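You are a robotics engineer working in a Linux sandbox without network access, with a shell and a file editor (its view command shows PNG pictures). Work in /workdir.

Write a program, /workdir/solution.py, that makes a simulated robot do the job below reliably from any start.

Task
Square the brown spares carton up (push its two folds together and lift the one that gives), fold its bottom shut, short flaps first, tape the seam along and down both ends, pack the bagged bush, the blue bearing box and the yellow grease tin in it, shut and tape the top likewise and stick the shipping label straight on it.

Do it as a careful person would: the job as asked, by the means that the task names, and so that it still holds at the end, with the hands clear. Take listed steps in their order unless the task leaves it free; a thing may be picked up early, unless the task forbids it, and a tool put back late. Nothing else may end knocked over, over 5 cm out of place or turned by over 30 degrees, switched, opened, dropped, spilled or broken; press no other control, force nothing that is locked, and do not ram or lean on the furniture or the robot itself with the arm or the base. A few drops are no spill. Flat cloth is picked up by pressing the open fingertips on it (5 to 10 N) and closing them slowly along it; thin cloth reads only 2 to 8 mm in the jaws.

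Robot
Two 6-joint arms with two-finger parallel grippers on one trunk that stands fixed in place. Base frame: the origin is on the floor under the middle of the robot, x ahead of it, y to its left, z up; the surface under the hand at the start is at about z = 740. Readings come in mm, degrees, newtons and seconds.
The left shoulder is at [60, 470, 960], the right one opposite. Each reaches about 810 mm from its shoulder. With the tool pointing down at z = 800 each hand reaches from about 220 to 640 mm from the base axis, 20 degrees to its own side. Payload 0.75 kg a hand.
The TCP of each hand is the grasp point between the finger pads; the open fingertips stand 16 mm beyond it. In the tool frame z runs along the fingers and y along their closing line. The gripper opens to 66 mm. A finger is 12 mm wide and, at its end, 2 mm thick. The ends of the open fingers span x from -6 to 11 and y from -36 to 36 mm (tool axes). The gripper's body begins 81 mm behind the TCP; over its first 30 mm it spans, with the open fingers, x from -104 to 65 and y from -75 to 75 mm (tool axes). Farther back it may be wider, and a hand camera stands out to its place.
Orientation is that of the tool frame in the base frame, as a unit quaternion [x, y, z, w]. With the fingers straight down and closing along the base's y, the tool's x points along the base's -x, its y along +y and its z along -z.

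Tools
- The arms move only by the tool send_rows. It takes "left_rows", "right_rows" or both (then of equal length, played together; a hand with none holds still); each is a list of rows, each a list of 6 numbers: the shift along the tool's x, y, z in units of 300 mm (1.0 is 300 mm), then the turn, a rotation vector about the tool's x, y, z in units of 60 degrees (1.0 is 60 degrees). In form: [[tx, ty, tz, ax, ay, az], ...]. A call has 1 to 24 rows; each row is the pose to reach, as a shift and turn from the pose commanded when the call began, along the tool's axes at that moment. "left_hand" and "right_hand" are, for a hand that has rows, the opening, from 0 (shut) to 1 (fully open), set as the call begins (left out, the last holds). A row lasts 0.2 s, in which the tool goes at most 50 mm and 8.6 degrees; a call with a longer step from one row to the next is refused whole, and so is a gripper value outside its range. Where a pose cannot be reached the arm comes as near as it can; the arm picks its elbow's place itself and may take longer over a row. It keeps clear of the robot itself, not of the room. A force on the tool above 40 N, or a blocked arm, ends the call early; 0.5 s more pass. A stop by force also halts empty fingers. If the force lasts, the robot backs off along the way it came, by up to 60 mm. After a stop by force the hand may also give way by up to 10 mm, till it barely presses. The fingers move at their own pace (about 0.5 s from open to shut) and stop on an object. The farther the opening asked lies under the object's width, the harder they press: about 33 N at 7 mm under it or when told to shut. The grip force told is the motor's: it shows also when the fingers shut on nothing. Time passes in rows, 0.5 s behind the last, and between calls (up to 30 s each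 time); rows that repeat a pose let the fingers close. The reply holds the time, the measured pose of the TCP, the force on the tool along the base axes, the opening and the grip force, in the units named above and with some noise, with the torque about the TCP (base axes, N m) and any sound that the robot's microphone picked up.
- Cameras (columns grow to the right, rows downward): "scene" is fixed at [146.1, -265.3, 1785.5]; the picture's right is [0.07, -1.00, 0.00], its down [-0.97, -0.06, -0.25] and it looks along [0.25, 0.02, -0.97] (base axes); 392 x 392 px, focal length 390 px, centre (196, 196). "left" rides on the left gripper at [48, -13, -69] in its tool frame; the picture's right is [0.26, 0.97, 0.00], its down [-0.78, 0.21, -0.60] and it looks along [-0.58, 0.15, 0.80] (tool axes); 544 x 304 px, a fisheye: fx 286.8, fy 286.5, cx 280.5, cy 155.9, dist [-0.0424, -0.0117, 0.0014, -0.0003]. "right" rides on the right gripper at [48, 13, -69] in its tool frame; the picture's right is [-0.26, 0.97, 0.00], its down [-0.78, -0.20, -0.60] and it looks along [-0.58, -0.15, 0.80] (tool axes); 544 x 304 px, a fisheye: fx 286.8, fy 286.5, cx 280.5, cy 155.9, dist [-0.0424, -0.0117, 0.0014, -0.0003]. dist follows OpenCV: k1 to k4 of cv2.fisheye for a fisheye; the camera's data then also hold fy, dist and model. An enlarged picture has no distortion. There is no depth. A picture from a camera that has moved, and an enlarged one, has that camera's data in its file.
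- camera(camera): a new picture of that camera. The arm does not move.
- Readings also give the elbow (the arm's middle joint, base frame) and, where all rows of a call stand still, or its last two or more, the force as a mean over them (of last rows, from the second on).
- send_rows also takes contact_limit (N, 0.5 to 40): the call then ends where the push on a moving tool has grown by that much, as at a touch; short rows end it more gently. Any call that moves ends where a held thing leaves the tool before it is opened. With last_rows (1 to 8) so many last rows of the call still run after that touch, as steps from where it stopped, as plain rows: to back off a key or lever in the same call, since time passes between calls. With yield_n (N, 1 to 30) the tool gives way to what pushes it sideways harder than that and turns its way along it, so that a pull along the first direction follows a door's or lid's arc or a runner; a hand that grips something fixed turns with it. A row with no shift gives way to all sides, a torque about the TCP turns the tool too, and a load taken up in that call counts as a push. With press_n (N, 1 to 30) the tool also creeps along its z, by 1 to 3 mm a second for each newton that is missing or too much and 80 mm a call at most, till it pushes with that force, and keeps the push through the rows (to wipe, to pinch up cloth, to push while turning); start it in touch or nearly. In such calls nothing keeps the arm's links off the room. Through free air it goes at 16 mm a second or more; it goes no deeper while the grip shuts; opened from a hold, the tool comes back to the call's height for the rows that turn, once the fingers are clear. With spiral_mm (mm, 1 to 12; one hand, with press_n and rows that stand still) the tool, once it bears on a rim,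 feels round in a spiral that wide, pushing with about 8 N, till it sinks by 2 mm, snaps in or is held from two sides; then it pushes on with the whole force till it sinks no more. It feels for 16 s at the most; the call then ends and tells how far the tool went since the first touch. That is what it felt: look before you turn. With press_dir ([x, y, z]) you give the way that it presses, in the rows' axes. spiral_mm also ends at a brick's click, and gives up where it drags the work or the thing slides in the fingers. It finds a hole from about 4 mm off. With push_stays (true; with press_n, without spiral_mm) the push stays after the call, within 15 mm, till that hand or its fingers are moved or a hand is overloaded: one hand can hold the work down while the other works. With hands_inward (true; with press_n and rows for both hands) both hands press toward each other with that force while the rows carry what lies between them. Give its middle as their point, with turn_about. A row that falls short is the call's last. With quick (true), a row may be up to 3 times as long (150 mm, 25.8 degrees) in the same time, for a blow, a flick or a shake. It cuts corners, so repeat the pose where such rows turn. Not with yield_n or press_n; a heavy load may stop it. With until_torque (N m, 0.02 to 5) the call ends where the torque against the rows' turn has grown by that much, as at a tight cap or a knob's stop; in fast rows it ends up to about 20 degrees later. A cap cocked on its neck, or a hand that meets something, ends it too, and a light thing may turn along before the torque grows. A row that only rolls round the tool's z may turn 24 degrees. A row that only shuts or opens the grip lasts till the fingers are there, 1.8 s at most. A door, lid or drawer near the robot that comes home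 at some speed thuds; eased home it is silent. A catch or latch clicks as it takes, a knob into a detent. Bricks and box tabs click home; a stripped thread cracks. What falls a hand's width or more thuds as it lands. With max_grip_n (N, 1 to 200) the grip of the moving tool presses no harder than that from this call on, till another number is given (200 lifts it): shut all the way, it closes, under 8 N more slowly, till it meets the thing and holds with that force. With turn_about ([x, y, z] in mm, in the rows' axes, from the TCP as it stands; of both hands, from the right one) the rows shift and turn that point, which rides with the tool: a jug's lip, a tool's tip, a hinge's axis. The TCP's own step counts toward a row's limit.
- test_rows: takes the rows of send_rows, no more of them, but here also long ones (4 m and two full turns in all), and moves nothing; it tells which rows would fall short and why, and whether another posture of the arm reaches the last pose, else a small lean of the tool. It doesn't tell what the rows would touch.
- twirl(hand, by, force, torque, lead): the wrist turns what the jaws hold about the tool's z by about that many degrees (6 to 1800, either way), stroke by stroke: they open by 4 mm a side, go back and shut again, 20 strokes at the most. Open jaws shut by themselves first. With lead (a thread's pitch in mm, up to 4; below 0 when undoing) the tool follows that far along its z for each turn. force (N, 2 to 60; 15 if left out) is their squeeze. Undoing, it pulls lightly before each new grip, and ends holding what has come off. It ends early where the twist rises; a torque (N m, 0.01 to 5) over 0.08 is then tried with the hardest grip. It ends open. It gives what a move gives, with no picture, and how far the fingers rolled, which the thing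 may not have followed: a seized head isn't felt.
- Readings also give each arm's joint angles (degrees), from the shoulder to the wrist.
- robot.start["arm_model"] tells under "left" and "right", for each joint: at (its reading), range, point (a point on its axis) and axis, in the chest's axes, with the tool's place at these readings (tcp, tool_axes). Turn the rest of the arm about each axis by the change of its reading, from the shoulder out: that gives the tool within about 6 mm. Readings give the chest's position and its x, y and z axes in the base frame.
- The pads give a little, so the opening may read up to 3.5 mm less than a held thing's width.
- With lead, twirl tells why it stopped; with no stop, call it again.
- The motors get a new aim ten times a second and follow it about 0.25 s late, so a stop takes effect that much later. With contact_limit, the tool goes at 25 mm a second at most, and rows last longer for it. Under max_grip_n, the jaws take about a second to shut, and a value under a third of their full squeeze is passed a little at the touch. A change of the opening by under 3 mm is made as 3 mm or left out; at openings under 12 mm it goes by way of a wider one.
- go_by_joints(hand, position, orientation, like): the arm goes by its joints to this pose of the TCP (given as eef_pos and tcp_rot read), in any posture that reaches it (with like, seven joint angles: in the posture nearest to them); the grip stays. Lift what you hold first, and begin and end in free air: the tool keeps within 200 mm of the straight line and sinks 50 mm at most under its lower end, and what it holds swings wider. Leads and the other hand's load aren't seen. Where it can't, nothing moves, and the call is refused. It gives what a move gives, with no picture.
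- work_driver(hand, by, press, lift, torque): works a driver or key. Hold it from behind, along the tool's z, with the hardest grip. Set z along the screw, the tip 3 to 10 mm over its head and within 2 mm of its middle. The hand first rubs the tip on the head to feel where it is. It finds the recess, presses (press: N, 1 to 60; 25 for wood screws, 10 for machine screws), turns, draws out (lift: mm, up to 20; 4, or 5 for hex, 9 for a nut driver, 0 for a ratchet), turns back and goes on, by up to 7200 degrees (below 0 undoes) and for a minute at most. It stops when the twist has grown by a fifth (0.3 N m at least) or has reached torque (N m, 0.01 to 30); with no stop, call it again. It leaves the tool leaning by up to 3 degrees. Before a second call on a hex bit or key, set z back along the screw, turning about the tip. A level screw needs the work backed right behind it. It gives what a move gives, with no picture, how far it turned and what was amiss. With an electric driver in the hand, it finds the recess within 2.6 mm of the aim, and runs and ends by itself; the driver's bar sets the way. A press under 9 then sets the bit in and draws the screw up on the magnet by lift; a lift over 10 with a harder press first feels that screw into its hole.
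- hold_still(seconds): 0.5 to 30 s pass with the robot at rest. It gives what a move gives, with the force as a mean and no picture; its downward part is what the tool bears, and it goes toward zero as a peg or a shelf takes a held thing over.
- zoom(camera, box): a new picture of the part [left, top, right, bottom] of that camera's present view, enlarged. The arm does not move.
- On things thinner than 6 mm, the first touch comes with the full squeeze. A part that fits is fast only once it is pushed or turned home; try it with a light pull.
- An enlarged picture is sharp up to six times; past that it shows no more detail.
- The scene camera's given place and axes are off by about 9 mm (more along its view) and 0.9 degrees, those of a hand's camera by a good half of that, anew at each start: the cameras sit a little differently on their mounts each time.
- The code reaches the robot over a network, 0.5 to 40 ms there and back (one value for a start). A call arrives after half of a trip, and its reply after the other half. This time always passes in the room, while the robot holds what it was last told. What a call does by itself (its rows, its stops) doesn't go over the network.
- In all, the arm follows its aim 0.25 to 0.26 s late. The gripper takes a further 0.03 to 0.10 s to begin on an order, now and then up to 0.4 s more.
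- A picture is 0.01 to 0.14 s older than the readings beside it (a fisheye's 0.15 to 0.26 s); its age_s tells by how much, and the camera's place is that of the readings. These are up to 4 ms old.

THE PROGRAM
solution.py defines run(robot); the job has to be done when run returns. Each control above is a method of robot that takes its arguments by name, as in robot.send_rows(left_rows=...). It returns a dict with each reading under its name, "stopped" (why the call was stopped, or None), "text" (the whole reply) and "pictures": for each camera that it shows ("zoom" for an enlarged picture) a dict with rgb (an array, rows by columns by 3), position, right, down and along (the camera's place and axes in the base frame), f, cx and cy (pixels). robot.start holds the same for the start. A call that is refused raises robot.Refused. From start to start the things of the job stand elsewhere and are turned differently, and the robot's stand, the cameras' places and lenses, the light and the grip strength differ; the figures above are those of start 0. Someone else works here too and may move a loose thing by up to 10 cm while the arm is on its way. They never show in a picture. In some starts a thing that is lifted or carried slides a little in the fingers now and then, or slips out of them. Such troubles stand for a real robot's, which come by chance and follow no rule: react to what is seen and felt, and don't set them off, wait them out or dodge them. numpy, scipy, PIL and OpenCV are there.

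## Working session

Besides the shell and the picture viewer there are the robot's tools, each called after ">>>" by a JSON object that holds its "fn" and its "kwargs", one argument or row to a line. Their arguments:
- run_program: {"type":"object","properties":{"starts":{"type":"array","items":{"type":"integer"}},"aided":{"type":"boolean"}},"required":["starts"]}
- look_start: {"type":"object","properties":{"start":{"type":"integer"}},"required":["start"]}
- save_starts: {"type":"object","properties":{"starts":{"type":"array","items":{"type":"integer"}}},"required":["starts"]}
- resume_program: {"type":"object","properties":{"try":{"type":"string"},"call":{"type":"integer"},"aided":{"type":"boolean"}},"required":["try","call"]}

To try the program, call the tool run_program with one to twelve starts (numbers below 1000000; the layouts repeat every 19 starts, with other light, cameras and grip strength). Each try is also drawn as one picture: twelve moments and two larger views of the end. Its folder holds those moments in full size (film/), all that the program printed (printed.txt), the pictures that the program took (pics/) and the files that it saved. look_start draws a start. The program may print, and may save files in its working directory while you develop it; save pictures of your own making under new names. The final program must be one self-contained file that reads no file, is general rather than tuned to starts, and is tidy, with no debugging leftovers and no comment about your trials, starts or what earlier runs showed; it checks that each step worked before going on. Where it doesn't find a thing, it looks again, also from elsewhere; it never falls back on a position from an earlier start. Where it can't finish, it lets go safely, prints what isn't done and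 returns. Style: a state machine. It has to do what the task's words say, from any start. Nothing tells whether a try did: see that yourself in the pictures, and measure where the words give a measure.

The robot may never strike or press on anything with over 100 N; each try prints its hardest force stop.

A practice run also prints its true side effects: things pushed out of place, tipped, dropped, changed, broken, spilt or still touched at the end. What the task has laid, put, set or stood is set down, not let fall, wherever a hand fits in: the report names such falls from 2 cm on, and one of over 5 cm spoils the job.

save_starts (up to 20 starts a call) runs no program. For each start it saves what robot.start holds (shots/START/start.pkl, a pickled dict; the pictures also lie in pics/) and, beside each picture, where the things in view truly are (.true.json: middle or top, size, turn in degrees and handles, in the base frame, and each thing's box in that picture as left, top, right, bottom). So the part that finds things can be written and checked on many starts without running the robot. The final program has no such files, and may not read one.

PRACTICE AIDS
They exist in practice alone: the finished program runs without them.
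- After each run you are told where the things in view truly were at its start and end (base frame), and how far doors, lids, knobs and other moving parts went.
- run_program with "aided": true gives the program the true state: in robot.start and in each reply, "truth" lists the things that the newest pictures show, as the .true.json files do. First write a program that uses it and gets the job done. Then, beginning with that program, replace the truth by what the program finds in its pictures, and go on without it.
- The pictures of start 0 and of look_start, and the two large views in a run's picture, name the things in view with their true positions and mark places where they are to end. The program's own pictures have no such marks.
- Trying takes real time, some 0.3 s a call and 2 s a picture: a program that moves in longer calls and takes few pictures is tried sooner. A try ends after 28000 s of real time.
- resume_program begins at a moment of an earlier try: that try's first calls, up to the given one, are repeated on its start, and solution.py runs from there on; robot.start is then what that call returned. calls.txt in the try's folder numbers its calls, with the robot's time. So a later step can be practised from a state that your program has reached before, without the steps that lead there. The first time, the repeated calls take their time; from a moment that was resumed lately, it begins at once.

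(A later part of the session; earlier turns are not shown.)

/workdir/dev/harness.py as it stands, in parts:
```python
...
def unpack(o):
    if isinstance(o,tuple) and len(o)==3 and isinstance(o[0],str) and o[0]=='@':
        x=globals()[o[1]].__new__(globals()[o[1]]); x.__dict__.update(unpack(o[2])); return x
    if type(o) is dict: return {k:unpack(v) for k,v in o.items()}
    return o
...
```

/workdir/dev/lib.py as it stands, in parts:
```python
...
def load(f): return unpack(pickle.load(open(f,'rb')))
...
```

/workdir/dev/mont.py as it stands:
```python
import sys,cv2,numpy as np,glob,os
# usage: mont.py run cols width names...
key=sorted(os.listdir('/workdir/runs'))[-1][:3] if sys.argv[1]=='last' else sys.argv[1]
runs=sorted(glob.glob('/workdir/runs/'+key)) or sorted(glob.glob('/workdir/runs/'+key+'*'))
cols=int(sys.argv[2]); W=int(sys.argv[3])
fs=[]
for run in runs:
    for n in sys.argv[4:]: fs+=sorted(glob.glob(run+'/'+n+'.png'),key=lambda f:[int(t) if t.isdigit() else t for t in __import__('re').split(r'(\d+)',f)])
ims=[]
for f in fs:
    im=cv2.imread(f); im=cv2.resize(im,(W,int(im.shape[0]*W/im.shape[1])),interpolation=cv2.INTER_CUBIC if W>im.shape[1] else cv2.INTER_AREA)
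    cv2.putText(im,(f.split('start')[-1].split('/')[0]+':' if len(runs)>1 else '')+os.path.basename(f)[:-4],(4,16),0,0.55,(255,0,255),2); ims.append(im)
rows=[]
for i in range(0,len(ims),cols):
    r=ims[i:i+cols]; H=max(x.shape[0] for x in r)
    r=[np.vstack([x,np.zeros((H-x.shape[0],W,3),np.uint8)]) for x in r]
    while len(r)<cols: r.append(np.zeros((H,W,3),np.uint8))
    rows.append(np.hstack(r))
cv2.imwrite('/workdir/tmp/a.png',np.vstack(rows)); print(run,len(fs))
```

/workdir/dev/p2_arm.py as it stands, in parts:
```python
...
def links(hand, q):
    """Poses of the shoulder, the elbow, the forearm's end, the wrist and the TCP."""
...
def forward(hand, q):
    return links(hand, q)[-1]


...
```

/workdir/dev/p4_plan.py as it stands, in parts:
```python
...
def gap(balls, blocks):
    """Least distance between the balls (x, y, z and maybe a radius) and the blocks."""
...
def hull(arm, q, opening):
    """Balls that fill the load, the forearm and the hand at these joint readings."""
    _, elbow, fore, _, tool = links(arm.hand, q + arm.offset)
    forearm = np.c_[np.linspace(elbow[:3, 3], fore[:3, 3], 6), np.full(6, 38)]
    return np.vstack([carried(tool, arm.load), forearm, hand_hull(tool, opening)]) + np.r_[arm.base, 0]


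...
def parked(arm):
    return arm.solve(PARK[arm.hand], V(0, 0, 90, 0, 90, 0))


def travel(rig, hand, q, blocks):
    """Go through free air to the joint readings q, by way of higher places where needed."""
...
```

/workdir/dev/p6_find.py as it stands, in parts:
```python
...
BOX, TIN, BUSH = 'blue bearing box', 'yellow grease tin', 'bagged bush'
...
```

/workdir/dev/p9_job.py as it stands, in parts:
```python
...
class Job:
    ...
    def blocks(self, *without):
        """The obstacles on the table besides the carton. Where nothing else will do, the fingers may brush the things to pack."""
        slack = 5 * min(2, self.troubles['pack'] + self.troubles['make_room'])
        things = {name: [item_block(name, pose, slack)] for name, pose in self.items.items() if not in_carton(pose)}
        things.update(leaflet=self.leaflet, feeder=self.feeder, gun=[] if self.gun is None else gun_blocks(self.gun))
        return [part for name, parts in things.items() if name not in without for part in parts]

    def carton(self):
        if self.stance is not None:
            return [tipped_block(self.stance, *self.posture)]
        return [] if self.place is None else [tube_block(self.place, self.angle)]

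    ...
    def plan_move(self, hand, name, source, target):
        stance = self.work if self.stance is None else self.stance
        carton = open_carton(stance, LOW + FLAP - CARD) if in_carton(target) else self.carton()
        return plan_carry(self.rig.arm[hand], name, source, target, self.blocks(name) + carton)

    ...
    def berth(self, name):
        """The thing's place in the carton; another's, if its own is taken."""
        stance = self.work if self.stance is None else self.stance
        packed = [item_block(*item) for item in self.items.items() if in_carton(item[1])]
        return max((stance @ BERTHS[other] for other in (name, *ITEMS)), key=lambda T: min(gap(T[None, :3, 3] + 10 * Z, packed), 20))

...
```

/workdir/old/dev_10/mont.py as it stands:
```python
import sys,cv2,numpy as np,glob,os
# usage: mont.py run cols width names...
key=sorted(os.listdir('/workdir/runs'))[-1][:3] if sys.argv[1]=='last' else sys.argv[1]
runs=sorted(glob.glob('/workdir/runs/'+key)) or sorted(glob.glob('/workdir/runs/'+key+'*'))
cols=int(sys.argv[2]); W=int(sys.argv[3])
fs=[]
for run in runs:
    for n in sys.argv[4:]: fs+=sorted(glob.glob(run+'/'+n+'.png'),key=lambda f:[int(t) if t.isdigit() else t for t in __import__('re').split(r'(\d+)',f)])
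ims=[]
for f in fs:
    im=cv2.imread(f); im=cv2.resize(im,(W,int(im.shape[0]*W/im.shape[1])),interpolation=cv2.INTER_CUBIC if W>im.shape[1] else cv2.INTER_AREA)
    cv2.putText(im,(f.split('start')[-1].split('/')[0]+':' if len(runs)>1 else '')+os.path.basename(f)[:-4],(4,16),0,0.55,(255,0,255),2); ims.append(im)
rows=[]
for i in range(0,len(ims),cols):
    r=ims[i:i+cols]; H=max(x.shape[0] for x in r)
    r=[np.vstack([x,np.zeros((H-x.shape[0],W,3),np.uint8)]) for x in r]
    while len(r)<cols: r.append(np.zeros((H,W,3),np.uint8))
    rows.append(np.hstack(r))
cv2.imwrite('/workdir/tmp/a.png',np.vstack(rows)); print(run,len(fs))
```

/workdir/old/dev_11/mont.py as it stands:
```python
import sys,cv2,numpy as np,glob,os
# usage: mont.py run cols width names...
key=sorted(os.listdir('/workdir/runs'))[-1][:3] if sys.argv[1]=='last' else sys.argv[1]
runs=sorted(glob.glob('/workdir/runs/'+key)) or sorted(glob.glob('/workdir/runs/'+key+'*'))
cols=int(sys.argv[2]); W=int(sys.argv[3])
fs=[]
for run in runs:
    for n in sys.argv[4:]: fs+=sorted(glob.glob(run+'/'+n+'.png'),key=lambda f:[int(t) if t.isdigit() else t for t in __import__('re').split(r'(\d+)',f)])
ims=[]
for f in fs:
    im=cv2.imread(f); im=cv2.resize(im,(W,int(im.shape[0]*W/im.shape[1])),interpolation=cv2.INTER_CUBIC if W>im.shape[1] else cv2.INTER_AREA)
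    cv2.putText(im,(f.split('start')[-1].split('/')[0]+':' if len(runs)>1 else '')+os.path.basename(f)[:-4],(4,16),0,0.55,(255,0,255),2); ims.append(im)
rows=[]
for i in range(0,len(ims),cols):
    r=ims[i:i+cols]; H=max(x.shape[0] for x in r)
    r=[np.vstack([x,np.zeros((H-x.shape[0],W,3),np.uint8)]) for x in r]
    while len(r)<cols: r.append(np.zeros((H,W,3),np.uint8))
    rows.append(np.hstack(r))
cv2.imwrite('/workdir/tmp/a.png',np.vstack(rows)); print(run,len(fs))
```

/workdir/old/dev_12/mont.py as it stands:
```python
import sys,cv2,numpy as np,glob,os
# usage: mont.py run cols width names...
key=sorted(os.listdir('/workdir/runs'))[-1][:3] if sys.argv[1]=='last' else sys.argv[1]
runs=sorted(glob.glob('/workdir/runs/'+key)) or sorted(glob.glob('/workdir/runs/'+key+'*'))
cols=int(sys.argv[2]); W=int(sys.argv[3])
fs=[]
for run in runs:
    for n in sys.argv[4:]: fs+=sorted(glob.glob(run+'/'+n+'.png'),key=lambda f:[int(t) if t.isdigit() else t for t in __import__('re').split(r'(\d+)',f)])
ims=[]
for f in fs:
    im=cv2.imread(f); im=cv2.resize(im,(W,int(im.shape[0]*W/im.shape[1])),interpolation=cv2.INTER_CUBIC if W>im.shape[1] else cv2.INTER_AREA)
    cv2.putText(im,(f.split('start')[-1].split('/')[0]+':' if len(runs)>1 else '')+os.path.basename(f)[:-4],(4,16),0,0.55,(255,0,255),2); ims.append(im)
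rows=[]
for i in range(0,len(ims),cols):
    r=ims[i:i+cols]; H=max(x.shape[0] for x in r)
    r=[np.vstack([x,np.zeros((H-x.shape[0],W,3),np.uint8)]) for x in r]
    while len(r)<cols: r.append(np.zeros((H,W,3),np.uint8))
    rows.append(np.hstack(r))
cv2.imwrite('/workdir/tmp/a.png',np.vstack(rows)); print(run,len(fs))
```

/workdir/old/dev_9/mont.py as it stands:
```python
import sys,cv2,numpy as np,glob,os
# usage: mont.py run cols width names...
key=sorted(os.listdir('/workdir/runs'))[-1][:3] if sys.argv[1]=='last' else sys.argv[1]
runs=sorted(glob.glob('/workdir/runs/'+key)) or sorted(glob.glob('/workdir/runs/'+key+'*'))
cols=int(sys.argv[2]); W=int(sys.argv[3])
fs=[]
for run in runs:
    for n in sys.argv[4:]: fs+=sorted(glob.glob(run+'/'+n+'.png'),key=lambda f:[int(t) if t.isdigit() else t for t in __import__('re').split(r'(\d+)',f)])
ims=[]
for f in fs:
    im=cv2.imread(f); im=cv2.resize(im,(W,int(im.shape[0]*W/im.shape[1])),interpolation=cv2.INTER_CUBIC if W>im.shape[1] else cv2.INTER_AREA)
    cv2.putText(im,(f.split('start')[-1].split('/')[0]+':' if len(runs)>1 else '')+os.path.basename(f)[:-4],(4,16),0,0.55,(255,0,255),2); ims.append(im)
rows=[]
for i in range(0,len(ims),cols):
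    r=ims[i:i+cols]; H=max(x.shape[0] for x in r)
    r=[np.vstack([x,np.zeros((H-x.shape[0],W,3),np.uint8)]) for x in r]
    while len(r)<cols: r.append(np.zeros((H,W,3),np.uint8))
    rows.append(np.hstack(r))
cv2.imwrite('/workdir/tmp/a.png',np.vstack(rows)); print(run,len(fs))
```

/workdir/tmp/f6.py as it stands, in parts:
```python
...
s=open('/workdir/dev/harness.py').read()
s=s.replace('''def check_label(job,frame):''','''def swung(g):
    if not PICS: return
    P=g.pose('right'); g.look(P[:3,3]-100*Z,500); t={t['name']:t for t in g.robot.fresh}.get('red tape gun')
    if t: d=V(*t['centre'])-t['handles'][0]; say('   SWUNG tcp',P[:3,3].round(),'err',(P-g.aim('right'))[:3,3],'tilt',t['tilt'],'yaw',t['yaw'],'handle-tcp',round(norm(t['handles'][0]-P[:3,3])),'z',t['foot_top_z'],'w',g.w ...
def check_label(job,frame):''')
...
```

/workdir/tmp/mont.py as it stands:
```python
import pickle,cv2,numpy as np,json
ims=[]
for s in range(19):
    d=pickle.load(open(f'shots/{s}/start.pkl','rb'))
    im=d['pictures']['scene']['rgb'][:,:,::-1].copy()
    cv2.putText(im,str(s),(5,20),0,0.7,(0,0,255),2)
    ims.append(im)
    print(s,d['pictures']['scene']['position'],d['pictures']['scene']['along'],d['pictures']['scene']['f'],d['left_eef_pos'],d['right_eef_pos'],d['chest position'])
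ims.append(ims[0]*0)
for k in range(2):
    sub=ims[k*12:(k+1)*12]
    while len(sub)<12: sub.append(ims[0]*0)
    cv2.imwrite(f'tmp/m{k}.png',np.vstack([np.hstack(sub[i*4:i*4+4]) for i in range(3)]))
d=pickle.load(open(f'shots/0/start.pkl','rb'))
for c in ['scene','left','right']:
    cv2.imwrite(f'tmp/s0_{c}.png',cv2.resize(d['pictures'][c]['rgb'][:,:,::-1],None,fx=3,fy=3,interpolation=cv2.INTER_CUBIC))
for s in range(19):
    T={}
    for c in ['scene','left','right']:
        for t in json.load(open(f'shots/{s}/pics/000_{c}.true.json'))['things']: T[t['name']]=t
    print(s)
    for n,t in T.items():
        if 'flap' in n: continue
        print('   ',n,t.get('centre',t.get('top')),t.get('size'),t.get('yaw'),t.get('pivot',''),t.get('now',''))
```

```bash
cd /workdir; ls runs/105_start206 runs/105_start202 | grep "seam.*png" | tr '\n' ' '; A=$(ls runs/105_start206 | grep "seam.*png" | sed 's/.png//' | sed -n '1p;5p;6p' | tr '\n' ' '); python3 dev/mont.py 105_start206 3 420 $A; sed -n '355,366p' runs/105_start210/calls.txt | cut -c1-260; sed -n '/== pack #/,$p' runs/105_start206/log.txt | grep -v "^#\|CARRY.* 999\|rest \|STANCE\|stance err\|TRUTH" | cut -c1-230 | head -70
```

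```text
seam338.png seam732.png seam1040.png seam295.png seam399.png seam502.png seam606.png seam710.png /workdir/runs/105_start206 3
355 618.7 s go_by_joints
356 619.8 s send_rows
357 619.9 s camera
358 622.6 s go_by_joints
359 622.7 s zoom
360 622.9 s zoom
361 623.1 s zoom
362 626.7 s go_by_joints
363 627.9 s go_by_joints
364 629.6 s send_rows
365 632.9 s go_by_joints
366 632.9 s zoom
== pack #728 t 1363
   ITEM bagged [338.  87.] err [ 14.3 -16.7] 0 z [740.0, 780.0] tilt 0
   ITEM blue b [436.  65.] err [-1.4 -0.4] -3 z [740.0, 762.0] tilt 0
CHOSE left look_from.make [30.   0.4  0.  -1. ] 5 [ 64.   3.  95. -12.  92.   6.]
   ITEM yellow [340. 200.] err [ 0. -3.] 0 z [740.0, 770.0] tilt 0
CARRY right bagged bush 66 [ 78.  39.  78. -30.  45.  66.] [  34.   20.   75.   21.  100. -120.]
CARRY right bagged bush 66 [ 78.  39.  78. -30.  45.  66.] [  34.   20.   75.   21.  100. -120.]
TRAVEL right room -1 2
TROUBLE pack the right arm finds no clear way there | expect:121 < travel:742 < close_in:2262 < carry:2274 < pack:2552
== check_packed #740 t 1378
CHOSE right look_from.make [120.    0.1   0.1  -1. ] 6 [39. 12. 81.  8. 95.  9.]
   PACKED yellow grease tin False
== pack #743 t 1381
   ITEM bagged [321. 105.] err [-3.1  0.8] 0 z [740.0, 780.0] tilt 0
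   ITEM blue b [436.  65.] err [-1.4 -0.4] -3 z [740.0, 762.0] tilt 0
CHOSE left look_from.make [30.   0.4  0.  -1. ] 5 [ 64.   3.  95. -12.  92.   6.]
   ITEM yellow [340. 200.] err [ 0. -3.] 0 z [740.0, 770.0] tilt 0
CARRY right bagged bush 67 [ 71.  32.  91. -12.  28.  21.] [  34.   20.   75.   21.  100. -120.]
CARRY right bagged bush 67 [ 71.  32.  91. -12.  28.  21.] [  34.   20.   75.   21.  100. -120.]
TRAVEL right room 8 2
   ITEM bagged [323. 103.] err [-0.8 -0.5] 0 z [740.0, 780.0] tilt 0
TRAVEL right room 4 2
== check_packed #770 t 1422
CHOSE right look_from.make [120.    0.1   0.1  -1. ] 6 [39. 12. 81.  8. 95.  9.]
   PACKED bagged bush True
   ITEM bagged [ 330. -180.] err [-1.9 -1.3] 0 z [743.0, 790.0] tilt 7
== pack #773 t 1425
   ITEM blue b [436.  65.] err [-1.4 -0.4] -3 z [740.0, 762.0] tilt 0
CHOSE left look_from.make [30.   0.4  0.  -1. ] 5 [ 64.   3.  95. -12.  92.   6.]
   ITEM yellow [340. 200.] err [ 0. -3.] 0 z [740.0, 770.0] tilt 0
CARRY right blue bearing box 144 [ 69.  46.  65. -28.  52.  64.] [ 60.   8.  93. -30.  71.  84.]
CARRY right blue bearing box 144 [ 69.  46.  65. -28.  52.  64.] [ 60.   8.  93. -30.  71.  84.]
REFUSED right [-65. -17. 110.  -2.  86. -63.] [ 69.  31.  65. -28.  52.  64.]
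  STOP #786 stopped (left hand): the arm was blocked (hand on the other arm); the commanded pose is now the measured one
TROUBLE pack stopped (left hand): the arm was blocked (hand on the other arm); the commanded pose is now the measured one | order:259 < jump:341 < travel:744 < close_in:2262 < carry:2274 < pack:2552
  STOP #788 stopped in row 6 (right hand): the arm was blocked; the commanded pose is now the measured one
== check_packed #790 t 1452
== pack #790 t 1452
   ITEM blue b [436.  65.] err [-1.4 -0.4] -3 z [740.0, 762.0] tilt 0
CHOSE left look_from.make [30.   0.4  0.  -1. ] 5 [ 64.   3.  95. -12.  92.   6.]
   ITEM yellow [340. 200.] err [ 0. -3.] 0 z [740.0, 770.0] tilt 0
CARRY right blue bearing box 143 [ 69.  46.  65. -28.  52.  64.] [ 60.   8.  93. -30.  71.  84.]
CARRY right blue bearing box 143 [ 69.  46.  65. -28.  52.  64.] [ 60.   8.  93. -30.  71.  84.]
REFUSED right [-67. -17. 112.  -0.  85. -65.] [ 69.  31.  65. -28.  52.  64.]
  STOP #802 stopped in row 11 (left hand): the force on the tool passed its limit at 40 N (the readings are from after the stop) (hand on the other arm); the commanded pose
TROUBLE pack stopped in row 11 (left hand): the force on the tool passed its limit at 40 N (the readings are from after the stop) (hand on the other arm); the commanded pose is now the measured one | order:259 < play:313 < jump:34
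== check_packed #807 t 1487
== pack #807 t 1487
   ITEM blue b [436.  65.] err [-1.4 -0.4] -3 z [740.0, 762.0] tilt 0
CHOSE left look_from.make [30.   0.4  0.  -1. ] 5 [ 64.   3.  95. -12.  92.   6.]
   ITEM yellow [340. 200.] err [ 0. -3.] 0 z [740.0, 770.0] tilt 0
CARRY right blue bearing box 144 [ 69.  46.  65. -28.  52.  64.] [ 60.   8.  93. -30.  71.  84.]
CARRY right blue bearing box 144 [ 69.  46.  65. -28.  52.  64.] [ 60.   8.  93. -30.  71.  84.]
REFUSED right [-66. -16. 109.  -1.  86. -65.] [ 69.  31.  65. -28.  52.  64.]
  STOP #818 stopped (left hand): the arm was blocked (hand on the other arm); the commanded pose is now the measured one
TROUBLE pack stopped (left hand): the arm was blocked (hand on the other arm); the commanded pose is now the measured one | order:259 < jump:341 < travel:744 < close_in:2262 < carry:2274 < pack:2552
== check_packed #823 t 1516
== pack #823 t 1516
   ITEM blue b [436.  65.] err [-1.4 -0.4] -3 z [740.0, 762.0] tilt 0
CHOSE left look_from.make [30.   0.4  0.  -1. ] 5 [ 64.   3.  95. -12.  92.   6.]
   ITEM yellow [340. 200.] err [ 0. -3.] 0 z [740.0, 770.0] tilt 0
CARRY right yellow grease tin 73 [ 76.  31.  92. -27.  33.  50.] [ 51.  26.  65. -18. 110. 147.]
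CARRY right yellow grease tin 78 [ 76.  35.  86. -26.  36.  49.] [ 51.  26.  65. -18. 110. 147.]
CARRY right yellow grease tin 85 [ 78.  31.  93. -28.  33.  54.] [ 51.  26.  65. -18. 110. 147.]
CARRY right yellow grease tin 89 [ 68.  29.  96.   6.  26. -12.] [ 51.  26.  65. -18. 110. 147.]
CARRY right yellow grease tin 80 [ 74.  36.  84. -24.  36.  46.] [ 51.  26.  65. -18. 110. 147.]
CARRY right yellow grease tin 84 [ 77.  38.  80. -24.  38.  48.] [ 51.  26.  65. -18. 110. 147.]
CARRY right yellow grease tin 84 [ 78.  28.  99. -30.  31.  55.] [ 51.  26.  65. -18. 110. 147.]
CARRY right yellow grease tin 81 [69. 32. 91.  5. 28. -9.] [ 51.  26.  65. -18. 110. 147.]
CARRY right yellow grease tin 88 [ 75.  39.  78. -23.  39.  45.] [ 51.  26.  65. -18. 110. 147.]
```

View /workdir/tmp/a.png

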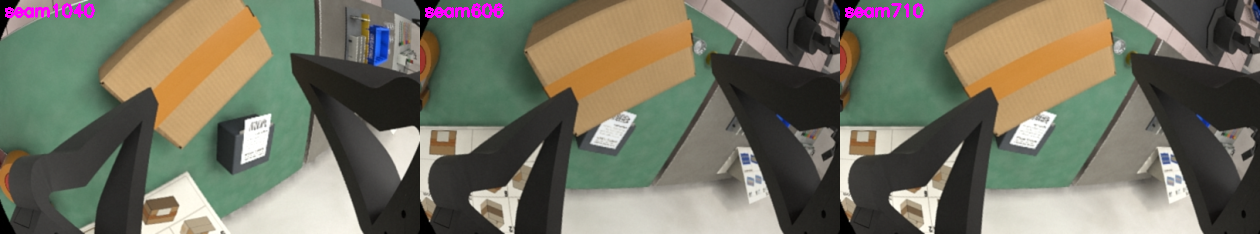

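```bash
cd /workdir; sed -n '13,271p' dev/p2_arm.py
```

```text
class Trouble(Exception):
    """A step did not work out."""


class NoWay(Trouble):
    """An arm finds no clear way to do something, and has not begun it."""


class Refusal(Trouble):
    """The robot would not make a move."""


def expect(condition, trouble):
    if not condition:
        raise Trouble(trouble)


def links(hand, q):
    """Poses of the shoulder, the elbow, the forearm's end, the wrist and the TCP."""
    s = SIGN[hand]
    shoulder = shift(*SHOULDER[hand]) @ turn(z=s * q[0])
    elbow = shoulder @ turn(y=q[1] + ELBOW_OFFSET) @ shift(z=UPPER) @ turn(y=q[2] - ELBOW_OFFSET)
    fore = elbow @ shift(z=FORE) @ turn(z=s * q[3])
    wrist = fore @ turn(y=q[4])
    return shoulder, elbow, fore, wrist, wrist @ turn(z=s * q[5]) @ shift(z=WRIST)


def forward(hand, q):
    return links(hand, q)[-1]


def inverse(hand, T):
    """Both elbow-up joint solutions for a TCP pose; none where it is out of reach."""
    s = SIGN[hand]
    w = T[:3, 3] - T[:3, 2] * WRIST - SHOULDER[hand]
    d = norm(w)
    if not 30 < d < UPPER + FORE - 0.5:
        return []
    azimuth, polar = bearing(w), bearing([w[2], norm(w[:2])])
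    q2 = polar - np.degrees(np.arccos((UPPER ** 2 + d * d - FORE ** 2) / (2 * UPPER * d))) - ELBOW_OFFSET
    pitch = polar + np.degrees(np.arccos((FORE ** 2 + d * d - UPPER ** 2) / (2 * FORE * d)))
    M = (turn(z=azimuth) @ turn(y=pitch)).T @ T
    q4, q5, q6 = bearing(M[:2, 2]), np.degrees(np.arccos(np.clip(M[2, 2], -1, 1))), bearing([-M[2, 0], M[2, 1]])
    q = V(s * azimuth, q2, pitch - q2, s * q4, q5, s * q6)
    return [q, twin(q)]


def twin(q):
    """The other posture of the wrist that gives the same pose."""
    return V(*q[:3], wrap(q[3] + 180), -q[4], wrap(q[5] + 180))


def margin(q):
    return np.minimum(q - LIMITS[:, 0], LIMITS[:, 1] - q).min()


def jacobian(hand, q):
    """TCP motion (m, rad; base axes) for each joint's motion (rad)."""
    shoulder, elbow, fore, wrist, tool = links(hand, q)
    s = SIGN[hand]
    axes = np.array([s * Z, shoulder[:3, 1], elbow[:3, 1], s * fore[:3, 2], fore[:3, 1], s * tool[:3, 2]])
    pivots = np.array([T[:3, 3] for T in (shoulder, shoulder, elbow, fore, fore, fore)])
    return np.hstack([np.cross(axes, tool[:3, 3] - pivots) / 1000, axes]).T


def sag(q):
    """Degrees by which the joints sink under the arm's own weight."""
    upper, fore, tool = sin(q[1] + ELBOW_OFFSET), sin(q[1] + q[2]), forward('right', np.r_[0, q[1:]])[0, 2]
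    return V(0, 1.1 * upper + 0.42 * fore + 0.4 * tool, 0.38 * fore + 0.35 * tool, 0, 0, 0)


class Arm:
    """One arm: its calibration, where it is, where it should be and what it was told."""

    def __init__(self, hand):
        self.hand = hand
        self.offset = np.zeros(6)  # true minus read joint angles
        self.base = np.zeros(3)  # true minus given place of the shoulder
        self.mount = np.zeros(6)  # true against given place of the camera
        self.read = self.goal = self.sent = None
        self.way = np.zeros(6)  # side of the friction on which each joint lies
        self.trim = np.zeros(6)
        self.push = np.zeros(6)  # force and torque that the tool should exert
        self.load = NO_LOAD  # balls that fill what the hand carries, in the tool's frame
        self.failed = []  # poses in which a grasp has come to nothing

    @property
    def pose(self):
        return shift(*self.base) @ forward(self.hand, self.read + self.offset)

    @property
    def aim(self):
        return shift(*self.base) @ forward(self.hand, self.goal + self.offset)

    def postures(self, T):
        return [q - self.offset for q in inverse(self.hand, shift(*-self.base) @ T)]

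    def solve(self, T, near=None, room=1.5):
        found = sorted(self.postures(T), key=lambda q: 0 if near is None else np.abs(q - near).sum())
        return found[0] if found and margin(found[0]) > room else None

    def command(self, q, push):
        """The joint command that brings the soft arm to q while it exerts this push."""
        self.way = np.clip(self.way + 2 * (q - self.goal), -1, 1)
        self.goal, self.push = q, push
        bend = np.degrees(jacobian(self.hand, q).T @ push / STIFFNESS)
        sent = q - sag(q) + self.way * FRICTION + self.trim + bend
        return np.clip(sent, LIMITS[:, 0] + 0.3, LIMITS[:, 1] - 0.3)

    def rest(self):
        """After a stop the robot takes the measured pose as its command."""
        self.goal, self.sent = self.read.copy(), self.read.copy()
        self.way, self.trim, self.push = np.zeros((3, 6))


class Rig:
    """The robot, moved and read in calibrated poses."""

    def __init__(self, robot):
        self.robot = robot
        self.reading = {}
        self.arm = {hand: Arm(hand) for hand in HANDS}
        self.scene_mount = np.zeros(6)
        self.scene_given = robot.start['pictures']['scene']
        self.balance = {camera: tint(data['rgb']) for camera, data in robot.start['pictures'].items()}
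        self.note(robot.start)
        self.rest()

    def rest(self):
        for arm in self.arm.values():
            arm.rest()

    def note(self, reply):
        self.reading.update({k: v for k, v in reply.items() if k.startswith(HANDS)})
        for hand, arm in self.arm.items():
            arm.read = np.delete(V(*self.reading[hand + '_joint angles']), 2)
            if arm.sent is not None and abs(wrap(arm.read[3] - arm.sent[3])) > 90:
                arm.goal, arm.sent = twin(arm.goal), twin(arm.sent)
        return reply

    def order(self, control, commands, **arguments):
        """Call a control that brings the arms to these joint commands."""
        try:
            reply = getattr(self.robot, control)(**arguments)
        except self.robot.Refused as refusal:
            for hand in commands:
                self.arm[hand].goal = self.arm[hand].read
            raise Refusal(f'the robot refused a move: {refusal}')
        for hand, q in commands.items():
            self.arm[hand].sent = q
        if self.note(reply)['stopped']:
            self.rest()
            raise Trouble(reply['stopped'])

    def pose(self, hand):
        return self.arm[hand].pose

    def aim(self, hand):
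        return self.arm[hand].aim

    def force(self, hand):
        return V(*self.reading[hand + '_force'])

    def width(self, hand):
        return self.reading[hand + '_grip_width']

    def move(self, ways, step=40, swing=7, **options):
        """Go straight through each hand's poses."""
        ways = {hand: list(np.reshape(way, (-1, 4, 4))) for hand, way in ways.items()}
        count = max(map(len, ways.values()))
        ways = {hand: [self.aim(hand)] + way + way[-1:] * (count - len(way)) for hand, way in ways.items()}
        paths = {hand: [self.arm[hand].goal] for hand in ways}
        for i in range(count):
            legs = {hand: local(way[i], way[i + 1]) for hand, way in ways.items()}
            rows = int(max(max(norm(leg[:3]) / step, norm(leg[3:]) / swing) for leg in legs.values())) + 1
            for hand, leg in legs.items():
                for j in range(1, rows + 1):
                    T = ways[hand][i] @ small(leg * j / rows)
                    q = self.arm[hand].solve(T, paths[hand][-1])
                    expect(q is not None, f'the {hand} hand cannot reach {T[:3, 3].round()}')
                    paths[hand].append(q)
        self.play({hand: path[1:] for hand, path in paths.items()}, **options)

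    def play(self, paths, push=None, grip=None, **options):
        """Play joint paths; the pushes change evenly on the way, the grips at its start."""
        count = len(next(iter(paths.values())))
        joints = {}
        for hand, path in paths.items():
            arm = self.arm[hand]
            end = np.r_[push[hand], 0, 0, 0][:6] if hand in (push or {}) else arm.push
            pushes = np.linspace(arm.push, end, count + 1)[1:]
            joints[hand] = [arm.sent] + [arm.command(q, w) for q, w in zip(path, pushes)]
        rows = []
        for i in range(count):
            legs = [local(forward(hand, q[i]), forward(hand, q[i + 1])) for hand, q in joints.items()]
            jolt = max(np.abs(q[i + 1] - q[i]).max() for q in joints.values())
            parts = int(max(jolt / 13, *(max(norm(leg[:3]) / 47, norm(leg[3:]) / 8.2) for leg in legs))) + 1
            rows += [{hand: q[i] + (q[i + 1] - q[i]) * (j + 1) / parts for hand, q in joints.items()}
                     for j in range(parts)]
        options.update({hand + '_hand': float(np.clip(mm / 66, 0, 1)) for hand, mm in (grip or {}).items()})
        for first in range(0, len(rows), 24):
            part = rows[first:first + 24]
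            for hand in paths:
                start = forward(hand, self.arm[hand].sent)
                options[hand + '_rows'] = [(local(start, forward(hand, row[hand])) / np.repeat([300, 60], 3)).tolist()
                                           for row in part]
            self.order('send_rows', part[-1], **options)

    def stay(self, hands, rows=3, **options):
        self.play({hand: [self.arm[hand].goal] * rows for hand in hands}, **options)

    def settle(self, hands, within=1.5, tries=2):
        """Take up what the soft joints still lack."""
        for _ in range(tries):
            late = [hand for hand in hands if norm(local(self.pose(hand), self.aim(hand))[:3]) > within]
            if not late:
                break
            for arm in (self.arm[hand] for hand in late):
                lack = arm.goal - arm.read
                arm.way = np.where(np.abs(lack) > 0.15, np.sign(lack), arm.way)
                arm.trim = np.clip(arm.trim + 0.8 * lack, -3, 3)
            self.stay(late, 2)

    def grip(self, openings, rows=4, **options):
        self.stay(openings, rows, grip=openings, **options)

    def jump(self, hand, q):
        """Go to these joint readings through free air; gently, by rows, if the elbow is stretched, where haste reads as a blow."""
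        arm = self.arm[hand]
        arm.trim = np.zeros(6)
        if min(q[2], arm.goal[2]) > 60 or (V(q[4], arm.goal[4]) * np.sign(q[4])).min() < 15:
            sent = arm.command(q, np.zeros(6))
            told = forward(hand, sent)
            with suppress(Refusal):
                return self.order('go_by_joints', {hand: sent}, hand=hand, position=told[:3, 3].tolist(), like=np.insert(sent, 2, 0).tolist(),
                                  orientation=Rotation.from_matrix(told[:3, :3]).as_quat().tolist())
            say('REFUSED', hand, arm.goal.round(), q.round())  # DEV
        shares = (1 - cos(np.linspace(0, 180, int(np.abs(q - arm.goal).max() / 7) + 5)[1:])) / 2
        self.play({hand: arm.goal + np.outer(shares, q - arm.goal)}, push={hand: NO_PUSH})

    def picture(self, camera, data):
        view = View(data, self.balance[camera])
        if camera == 'scene':
            seat = View(self.scene_given).pose
            view.pose = seat @ small(self.scene_mount) @ inv(seat) @ view.pose
        else:
            arm = self.arm[camera]
            view.on_tool = inv(forward(camera, arm.read)) @ view.pose
            view.joints = arm.read
            view.pose = arm.pose @ remount(view.on_tool, arm.mount)
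        return view

    def see(self, camera):
        return self.picture(camera, self.note(self.robot.camera(camera=camera))['pictures'][camera])

    def look(self, point, size):
        """An enlarged scene picture of about this many mm round a point."""
        whole = self.picture('scene', self.scene_given)
        half = min(size / 2 * whole.f[0] / norm(point - whole.pose[:3, 3]), whole.centre.min() - 1)
```

```bash
cd /workdir; ls runs/105_start210/film runs/105_start210/pics | tail -22 | tr '\n' ' '; cat > tmp/t22.py <<'EOF'
exec(open('/workdir/dev/lib.py').read())
for ck in ('ck_286_pack','ck_357_pack'):
    job=unpack(pickle.load(open('/workdir/runs/105_start210/%s.pkl'%ck,'rb'))[1])
    rig=job.rig; arm=rig.arm['right']
    print(ck,arm.goal.round(),arm.read.round(),parked(arm).round(), job.posture)
    arm.goal=parked(arm)
    rig.jump=lambda hand,q:(print('  jump',hand,q.round(),forward(hand,q)[:3,3].round()),path.append(q))
    _,plan=job.plan_move('right',TIN,job.items[TIN],job.berth(TIN)); path=[arm.goal]
    travel(rig,'right',plan[0][1],job.blocks()+job.carton())
    for a,b in zip(path,path[1:]):
        print([round(gap(hull(arm,a+(b-a)*t,66),job.carton())) for t in np.linspace(0,1,12)])
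        print([round(gap(hull(arm,a+(b-a)*t,66),job.blocks())) for t in np.linspace(0,1,12)])
        print([round(gap(np.c_[np.linspace(links('right',a+(b-a)*t)[1][:3,3],links('right',a+(b-a)*t)[2][:3,3],12),np.full(12,38)],job.carton())) for t in np.linspace(0,1,12)])
EOF
python3 tmp/t22.py; sed -n '286,300p' runs/105_start210/calls.txt | tr '\n' ';'; grep -n "#36[0-5]" runs/105_start210/log.txt | cut -c1-400
```

```text
374_zoom.json 374_zoom.png 375_zoom.json 375_zoom.png 380_right.json 380_right.png 400_right.json 400_right.png 402_zoom.json 402_zoom.png 403_zoom.json 403_zoom.png 404_zoom.json 404_zoom.png 409_zoom.json 409_zoom.png 410_zoom.json 410_zoom.png 411_zoom.json 411_zoom.png 412_zoom.json 412_zoom.png ck_286_pack [ -8.  32. 100.  56.  93.  24.] [ -8.  32. 100.  56.  92.  24.] [-67. -16. 109.   2.  88. -67.] (109.0, array([0., 0., 0., 0.]), 0)
CARRY right yellow grease tin 96 [ 61.  27.  99.  28.  31. -48.] [ 48.  21.  73. -13. 110. 146.]
TRAVEL right room -17 2
286 517.8 s send_rows;287 520.8 s go_by_joints;288 522.7 s go_by_joints;289 522.8 s zoom;290 523.0 s zoom;291 523.2 s zoom;292 523.5 s zoom;293 527.5 s go_by_joints;294 528.5 s go_by_joints;295 529.6 s send_rows;296 529.7 s camera;297 531.5 s go_by_joints;298 532.5 s go_by_joints;299 533.4 s send_rows;300 533.5 s camera;411:  STOP #363 stopped (right hand): the force on the tool passed its limit at 40 N (the readings are from after the stop); the commanded pose is now the measured one
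413:== check_packed #365 t 633
414:== pack #365 t 633Traceback (most recent call last):
  File "/workdir/tmp/t22.py", line 9, in <module>
    travel(rig,'right',plan[0][1],job.blocks()+job.carton())
    ~~~~~~^^^^^^^^^^^^^^^^^^^^^^^^^^^^^^^^^^^^^^^^^^^^^^^^^^
  File "/workdir/dev/p4_plan.py", line 151, in travel
    expect(best[0] > 0, f'the {hand} arm finds no clear way there')
    ~~~~~~^^^^^^^^^^^^^^^^^^^^^^^^^^^^^^^^^^^^^^^^^^^^^^^^^^^^^^^^^
  File "/workdir/dev/p2_arm.py", line 27, in expect
    raise Trouble(trouble)
Trouble: the right arm finds no clear way there
```

View /workdir/runs/105_start210/film.png

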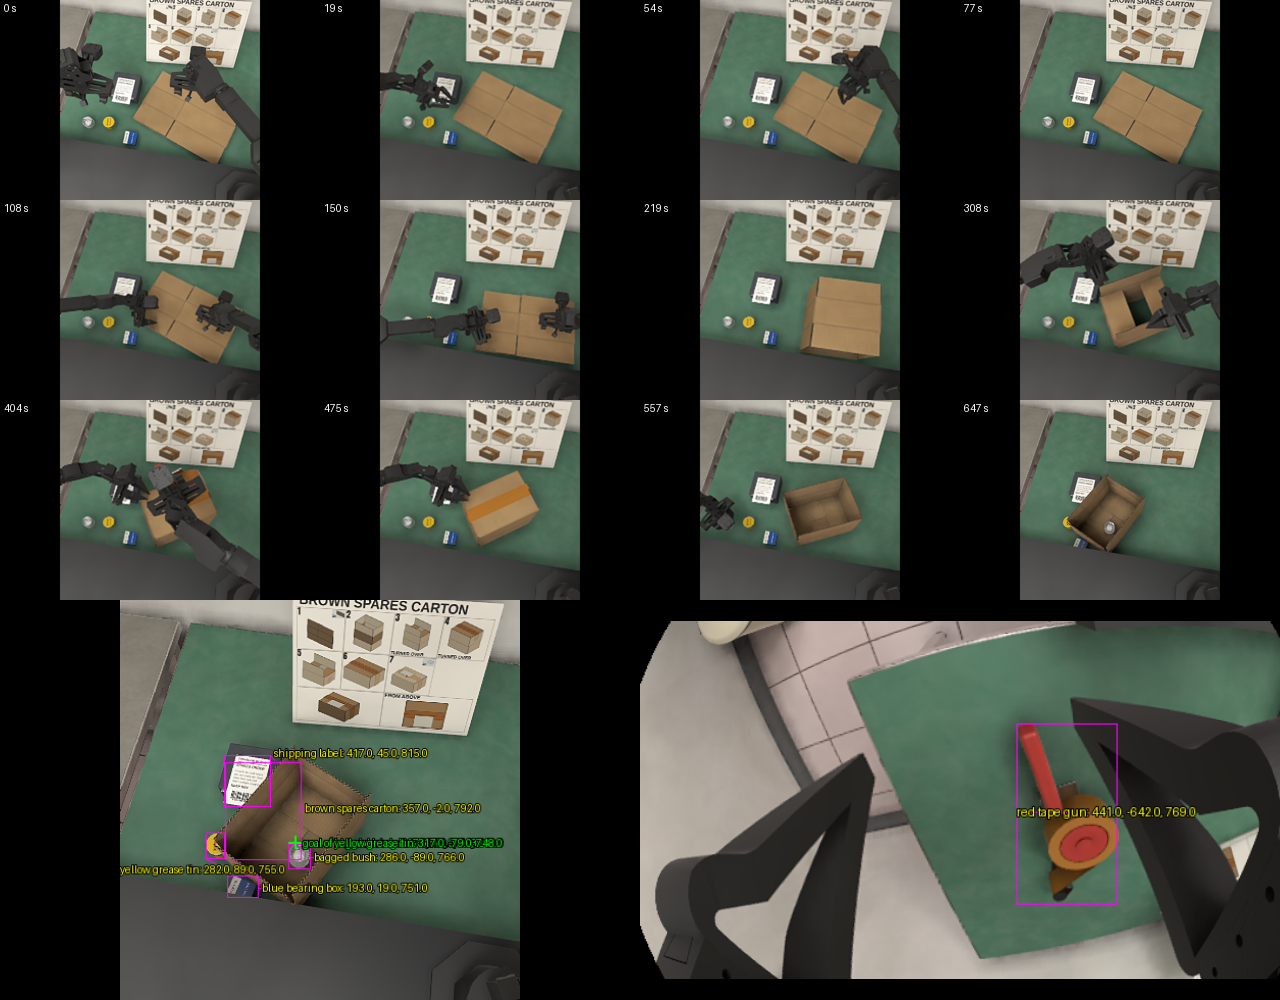

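```bash
cd /workdir; sed -i 's/    arm.goal=parked(arm)/    for a in rig.arm.values(): a.goal=a.read=parked(a)/' tmp/t22.py; python3 tmp/t22.py; python3 - <<'EOF'
import json
for n in (374,375,380,400,402,403,404,409):
    import glob
    f=glob.glob('/workdir/runs/105_start210/pics/%d_*.json'%n)[0]; d=json.load(open(f)); print(f[-16:],{k:v for k,v in d.items() if k in('position','t','time_s','age_s')})
EOF
grep -n "^TRAVEL" runs/105_start*/log.txt | cut -c10-80 | tr '\n' ';'
```

```text
ck_286_pack [ -8.  32. 100.  56.  93.  24.] [ -8.  32. 100.  56.  92.  24.] [-67. -16. 109.   2.  88. -67.] (109.0, array([0., 0., 0., 0.]), 0)
CARRY right yellow grease tin 96 [ 61.  27.  99.  28.  31. -48.] [ 48.  21.  73. -13. 110. 146.]
  jump right [ 61.  12.  99.  28.  31. -48.] [272.  14. 981.]
  jump right [ 61.  27.  99.  28.  31. -48.] [266.   3. 844.]
[375, 340, 299, 253, 205, 155, 95, 53, 48, 42, 48, 62]
[277, 248, 236, 223, 214, 217, 211, 201, 211, 188, 167, 171]
[403, 396, 379, 353, 321, 286, 251, 218, 199, 187, 174, 160]
[62, 53, 44, 36, 29, 23, 19, 17, 17, 16, 15, 14]
[171, 159, 147, 135, 123, 112, 101, 90, 81, 73, 66, 61]
[160, 150, 141, 131, 121, 111, 101, 91, 81, 71, 61, 51]
ck_357_pack [36.  7. 87. 12. 96.  4.] [36.  7. 87. 12. 96.  4.] [-67. -16. 109.   2.  88. -67.] (109.0, array([0., 0., 0., 0.]), 0)
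CARRY right yellow grease tin 98 [ 61.  27. 100.  28.  31. -48.] [ 48.  22.  73. -12. 110. 148.]
  jump right [ 61.  12. 100.  28.  31. -48.] [270.  13. 980.]
  jump right [ 61.  27. 100.  28.  31. -48.] [264.   2. 844.]
[374, 340, 299, 254, 206, 155, 93, 53, 47, 42, 47, 62]
[277, 248, 235, 222, 214, 217, 211, 201, 212, 188, 167, 171]
[401, 394, 378, 352, 321, 286, 251, 218, 199, 186, 173, 159]
[62, 52, 44, 35, 28, 22, 18, 17, 16, 16, 15, 14]
[171, 159, 147, 135, 123, 112, 101, 91, 82, 74, 67, 63]
[159, 150, 140, 131, 121, 111, 101, 91, 81, 71, 61, 51]
cs/374_zoom.json {'position': [66.2, -175.0, 1699.7], 'age_s': 0.126}
cs/375_zoom.json {'position': [66.2, -175.0, 1699.7], 'age_s': 0.139}
s/380_right.json {'position': [180.4, 92.2, 887.5], 'age_s': 0.214}
s/400_right.json {'position': [299.8, -242.3, 1115.1], 'age_s': 0.218}
cs/402_zoom.json {'position': [66.2, -175.0, 1699.7], 'age_s': 0.114}
cs/403_zoom.json {'position': [66.2, -175.0, 1699.7], 'age_s': 0.136}
cs/404_zoom.json {'position': [66.2, -175.0, 1699.7], 'age_s': 0.119}
cs/409_zoom.json {'position': [66.2, -175.0, 1699.7], 'age_s': 0.125}
start202/log.txt:399:TRAVEL right room 10 2;start206/log.txt:616:TRAVEL right room -1 2;start206/log.txt:631:TRAVEL right room 8 2;start206/log.txt:634:TRAVEL right room 4 2;
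```

```bash
cd /workdir; ls runs/105_start210 | grep "v\(29\|30\).*r.png" | tr '\n' ' '; python3 dev/mont.py 105_start210 3 480 $(ls runs/105_start210 | grep "v\(29\|30\).*r.png" | sed 's/.png//'); sed -n '/^def spot_item/,/^def find_packed/p' dev/p6_find.py; grep -n "def at\b" -B1 -A12 dev/p3_see.py;  grep -n "def sample" -A12 dev/p3_see.py; grep -n "SIGHT" dev/p[1-3]*.py; grep -n -i "finger" dev/p3_see.py dev/p5_cal.py dev/p6_find.py
```

```text
v296r.png v300r.png v304r.png /workdir/runs/105_start210 3
def spot_item(view, name, points, allowed):
    """The place in a grid (3 mm apart) that looks most like the thing; None if none does."""
    def share(inner, outer, *colours):
        return share_in(view.at(points, *colours), inner, outer, 3)

    sight = points.mean((0, 1)) - view.pose[:3, 3]
    radius, slant = ITEMS[name][0] / 2, min(ITEMS[name][1] / 2 * norm(sight[:2]) / abs(sight[2]), 30)
    ring = radius + 9 + 0.7 * slant, radius + 20 + 0.7 * slant
    if name == BUSH:
        like = (share(0, radius, 'pale') > 0.3) & (share(0, 45, 'blue', 'yellow') < 0.02) & (share(*ring, 'pale') < 0.2)
    else:
        like = share(0, radius, 'blue' if name == BOX else 'yellow') > 0.15
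    score = share(0, radius, 'bright', 'blue') * (like & allowed & (share(*ring, 'mat') > (0.5 if name == BUSH else 0.25)))
    best = points.reshape(-1, 3)[score.argmax()]
    near = (score > score.max() - 0.1) & (norm(points - best, axis=2) < radius + 2 * slant)
    return points[near].mean(0) if score.max() > 0.45 else None


def find_item(view, name, table, near=None):
    width, height = ITEMS[name]
    area = (shift(z=TABLE) @ ROOM[0], *ROOM[1:]) if near is None else (level(*near[:2, 3]), 330, 330)
    points = grid(shift(z=height / 2) @ area[0], *area[1:], 3)
    spot = spot_item(view, name, points, inside(table, points) > 15)
    if spot is None:
        return None
    half, rays = width / 2, view.outline(['bright', 'blue'], ['mat'], 3000)
    towards = apply(inv(view.pose), spot)
    rays = rays[norm(np.cross(rays, towards), axis=1) < half + 22][:150]
    shape = box_faces((-half, -half, 0), (half, half, height)) if name == BOX else drum_faces(half, 0, height)
    if len(rays) < 20:
        return level(*spot[:2])
    fits = []
    for yaw in (0, 30, 60) if name == BOX else (0,):
        change, _, share = robust_fit(lambda v: view.misses(rays, level(*spot[:2] + v[:2], TABLE, yaw + v[2]), shape) - v[3],
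                                      (6, 6, 20 if name == BOX else 0.01, 1))
        fits.append((share, level(*spot[:2] + change[:2], TABLE, yaw + change[2])))
    share, pose = max(fits, key=lambda fit: fit[0])
    return pose if share > 0.35 else level(*spot[:2])


def find_packed(view, name, stance):
100-
101:    def at(self, points, *colours):
102-        """How much the picture has these colours where the points appear; without colours, whether they appear."""
103-        return self.sample(self.mask(*colours) if colours else self.rgb.max(2) > 3, points)
104-
105-    def outline(self, colours, ground=(), most=300):
106-        """Rays to the places where these colours meet those of the ground, or any other."""
107-        thing = opened(self.mask(*colours))
108-        ground = opened(self.mask(*ground)) if ground else ~ndimage.binary_fill_holes(thing)
109-        thing, ground = (cv2.GaussianBlur(mask.astype(np.float32), (0, 0), 1.5) for mask in (thing, ground))
110-        return self.rays(crossings(thing - ground, (thing > 0.08) & (ground > 0.08), most))
111-
112-    def edges(self, where):
113-        """Rays to the places within the mask at which the picture changes steeply, whatever its colours."""
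96:    def sample(self, values, points):
97-        """The values of the pixels in which the points appear."""
98-        u = (self.project(points) - 0.5).reshape(-1, 2)
99-        return ndimage.map_coordinates(values.astype(np.float32), u.T[::-1], order=1).reshape(np.shape(points)[:-1])
100-
101-    def at(self, points, *colours):
102-        """How much the picture has these colours where the points appear; without colours, whether they appear."""
103-        return self.sample(self.mask(*colours) if colours else self.rgb.max(2) > 3, points)
104-
105-    def outline(self, colours, ground=(), most=300):
106-        """Rays to the places where these colours meet those of the ground, or any other."""
107-        thing = opened(self.mask(*colours))
108-        ground = opened(self.mask(*ground)) if ground else ~ndimage.binary_fill_holes(thing)
dev/p3_see.py:6:SIGHT = {hand: unit(LENS[hand][:3, 2] + V(0.25, 0, 0.1)) for hand in HANDS}  # where the fingers hide least
dev/p3_see.py:7:WIDE_SIGHT = {hand: unit(LENS[hand][:3, 2] + V(0.12, 0, 0.05)) for hand in HANDS}  # with more of the picture all round
dev/p3_see.py:6:SIGHT = {hand: unit(LENS[hand][:3, 2] + V(0.25, 0, 0.1)) for hand in HANDS}  # where the fingers hide least
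dev/p5_cal.py:6:FINGER = V([8, 33, 16], [-2, 33, 16], [-13, 33, -24], [18, 50, -24])  # outline of an open finger's end
dev/p5_cal.py:36:def fingertip_rays(views):
dev/p5_cal.py:37:    """Rays to the middle of each open fingertip, from pictures that show them against changing things."""
dev/p5_cal.py:44:        quad = apply(inv(view.on_tool), FINGER * V(1, side, 1))
dev/p5_cal.py:51:            found.append((FINGER[:2].mean(0) * V(1, side, 1), unit(quad[:2].mean(0) + change)))
dev/p5_cal.py:123:        tips[hand] = fingertip_rays(views)
dev/p6_find.py:163:    fingers = opened(view.image.max(2) < 0.42 * np.median(view.image[ground, 1] if ground.any() else 100))
dev/p6_find.py:164:    shiny = view.edges(grown(ground, 7) & ~grown(fingers | opened(view.mask('red')), 9))
```

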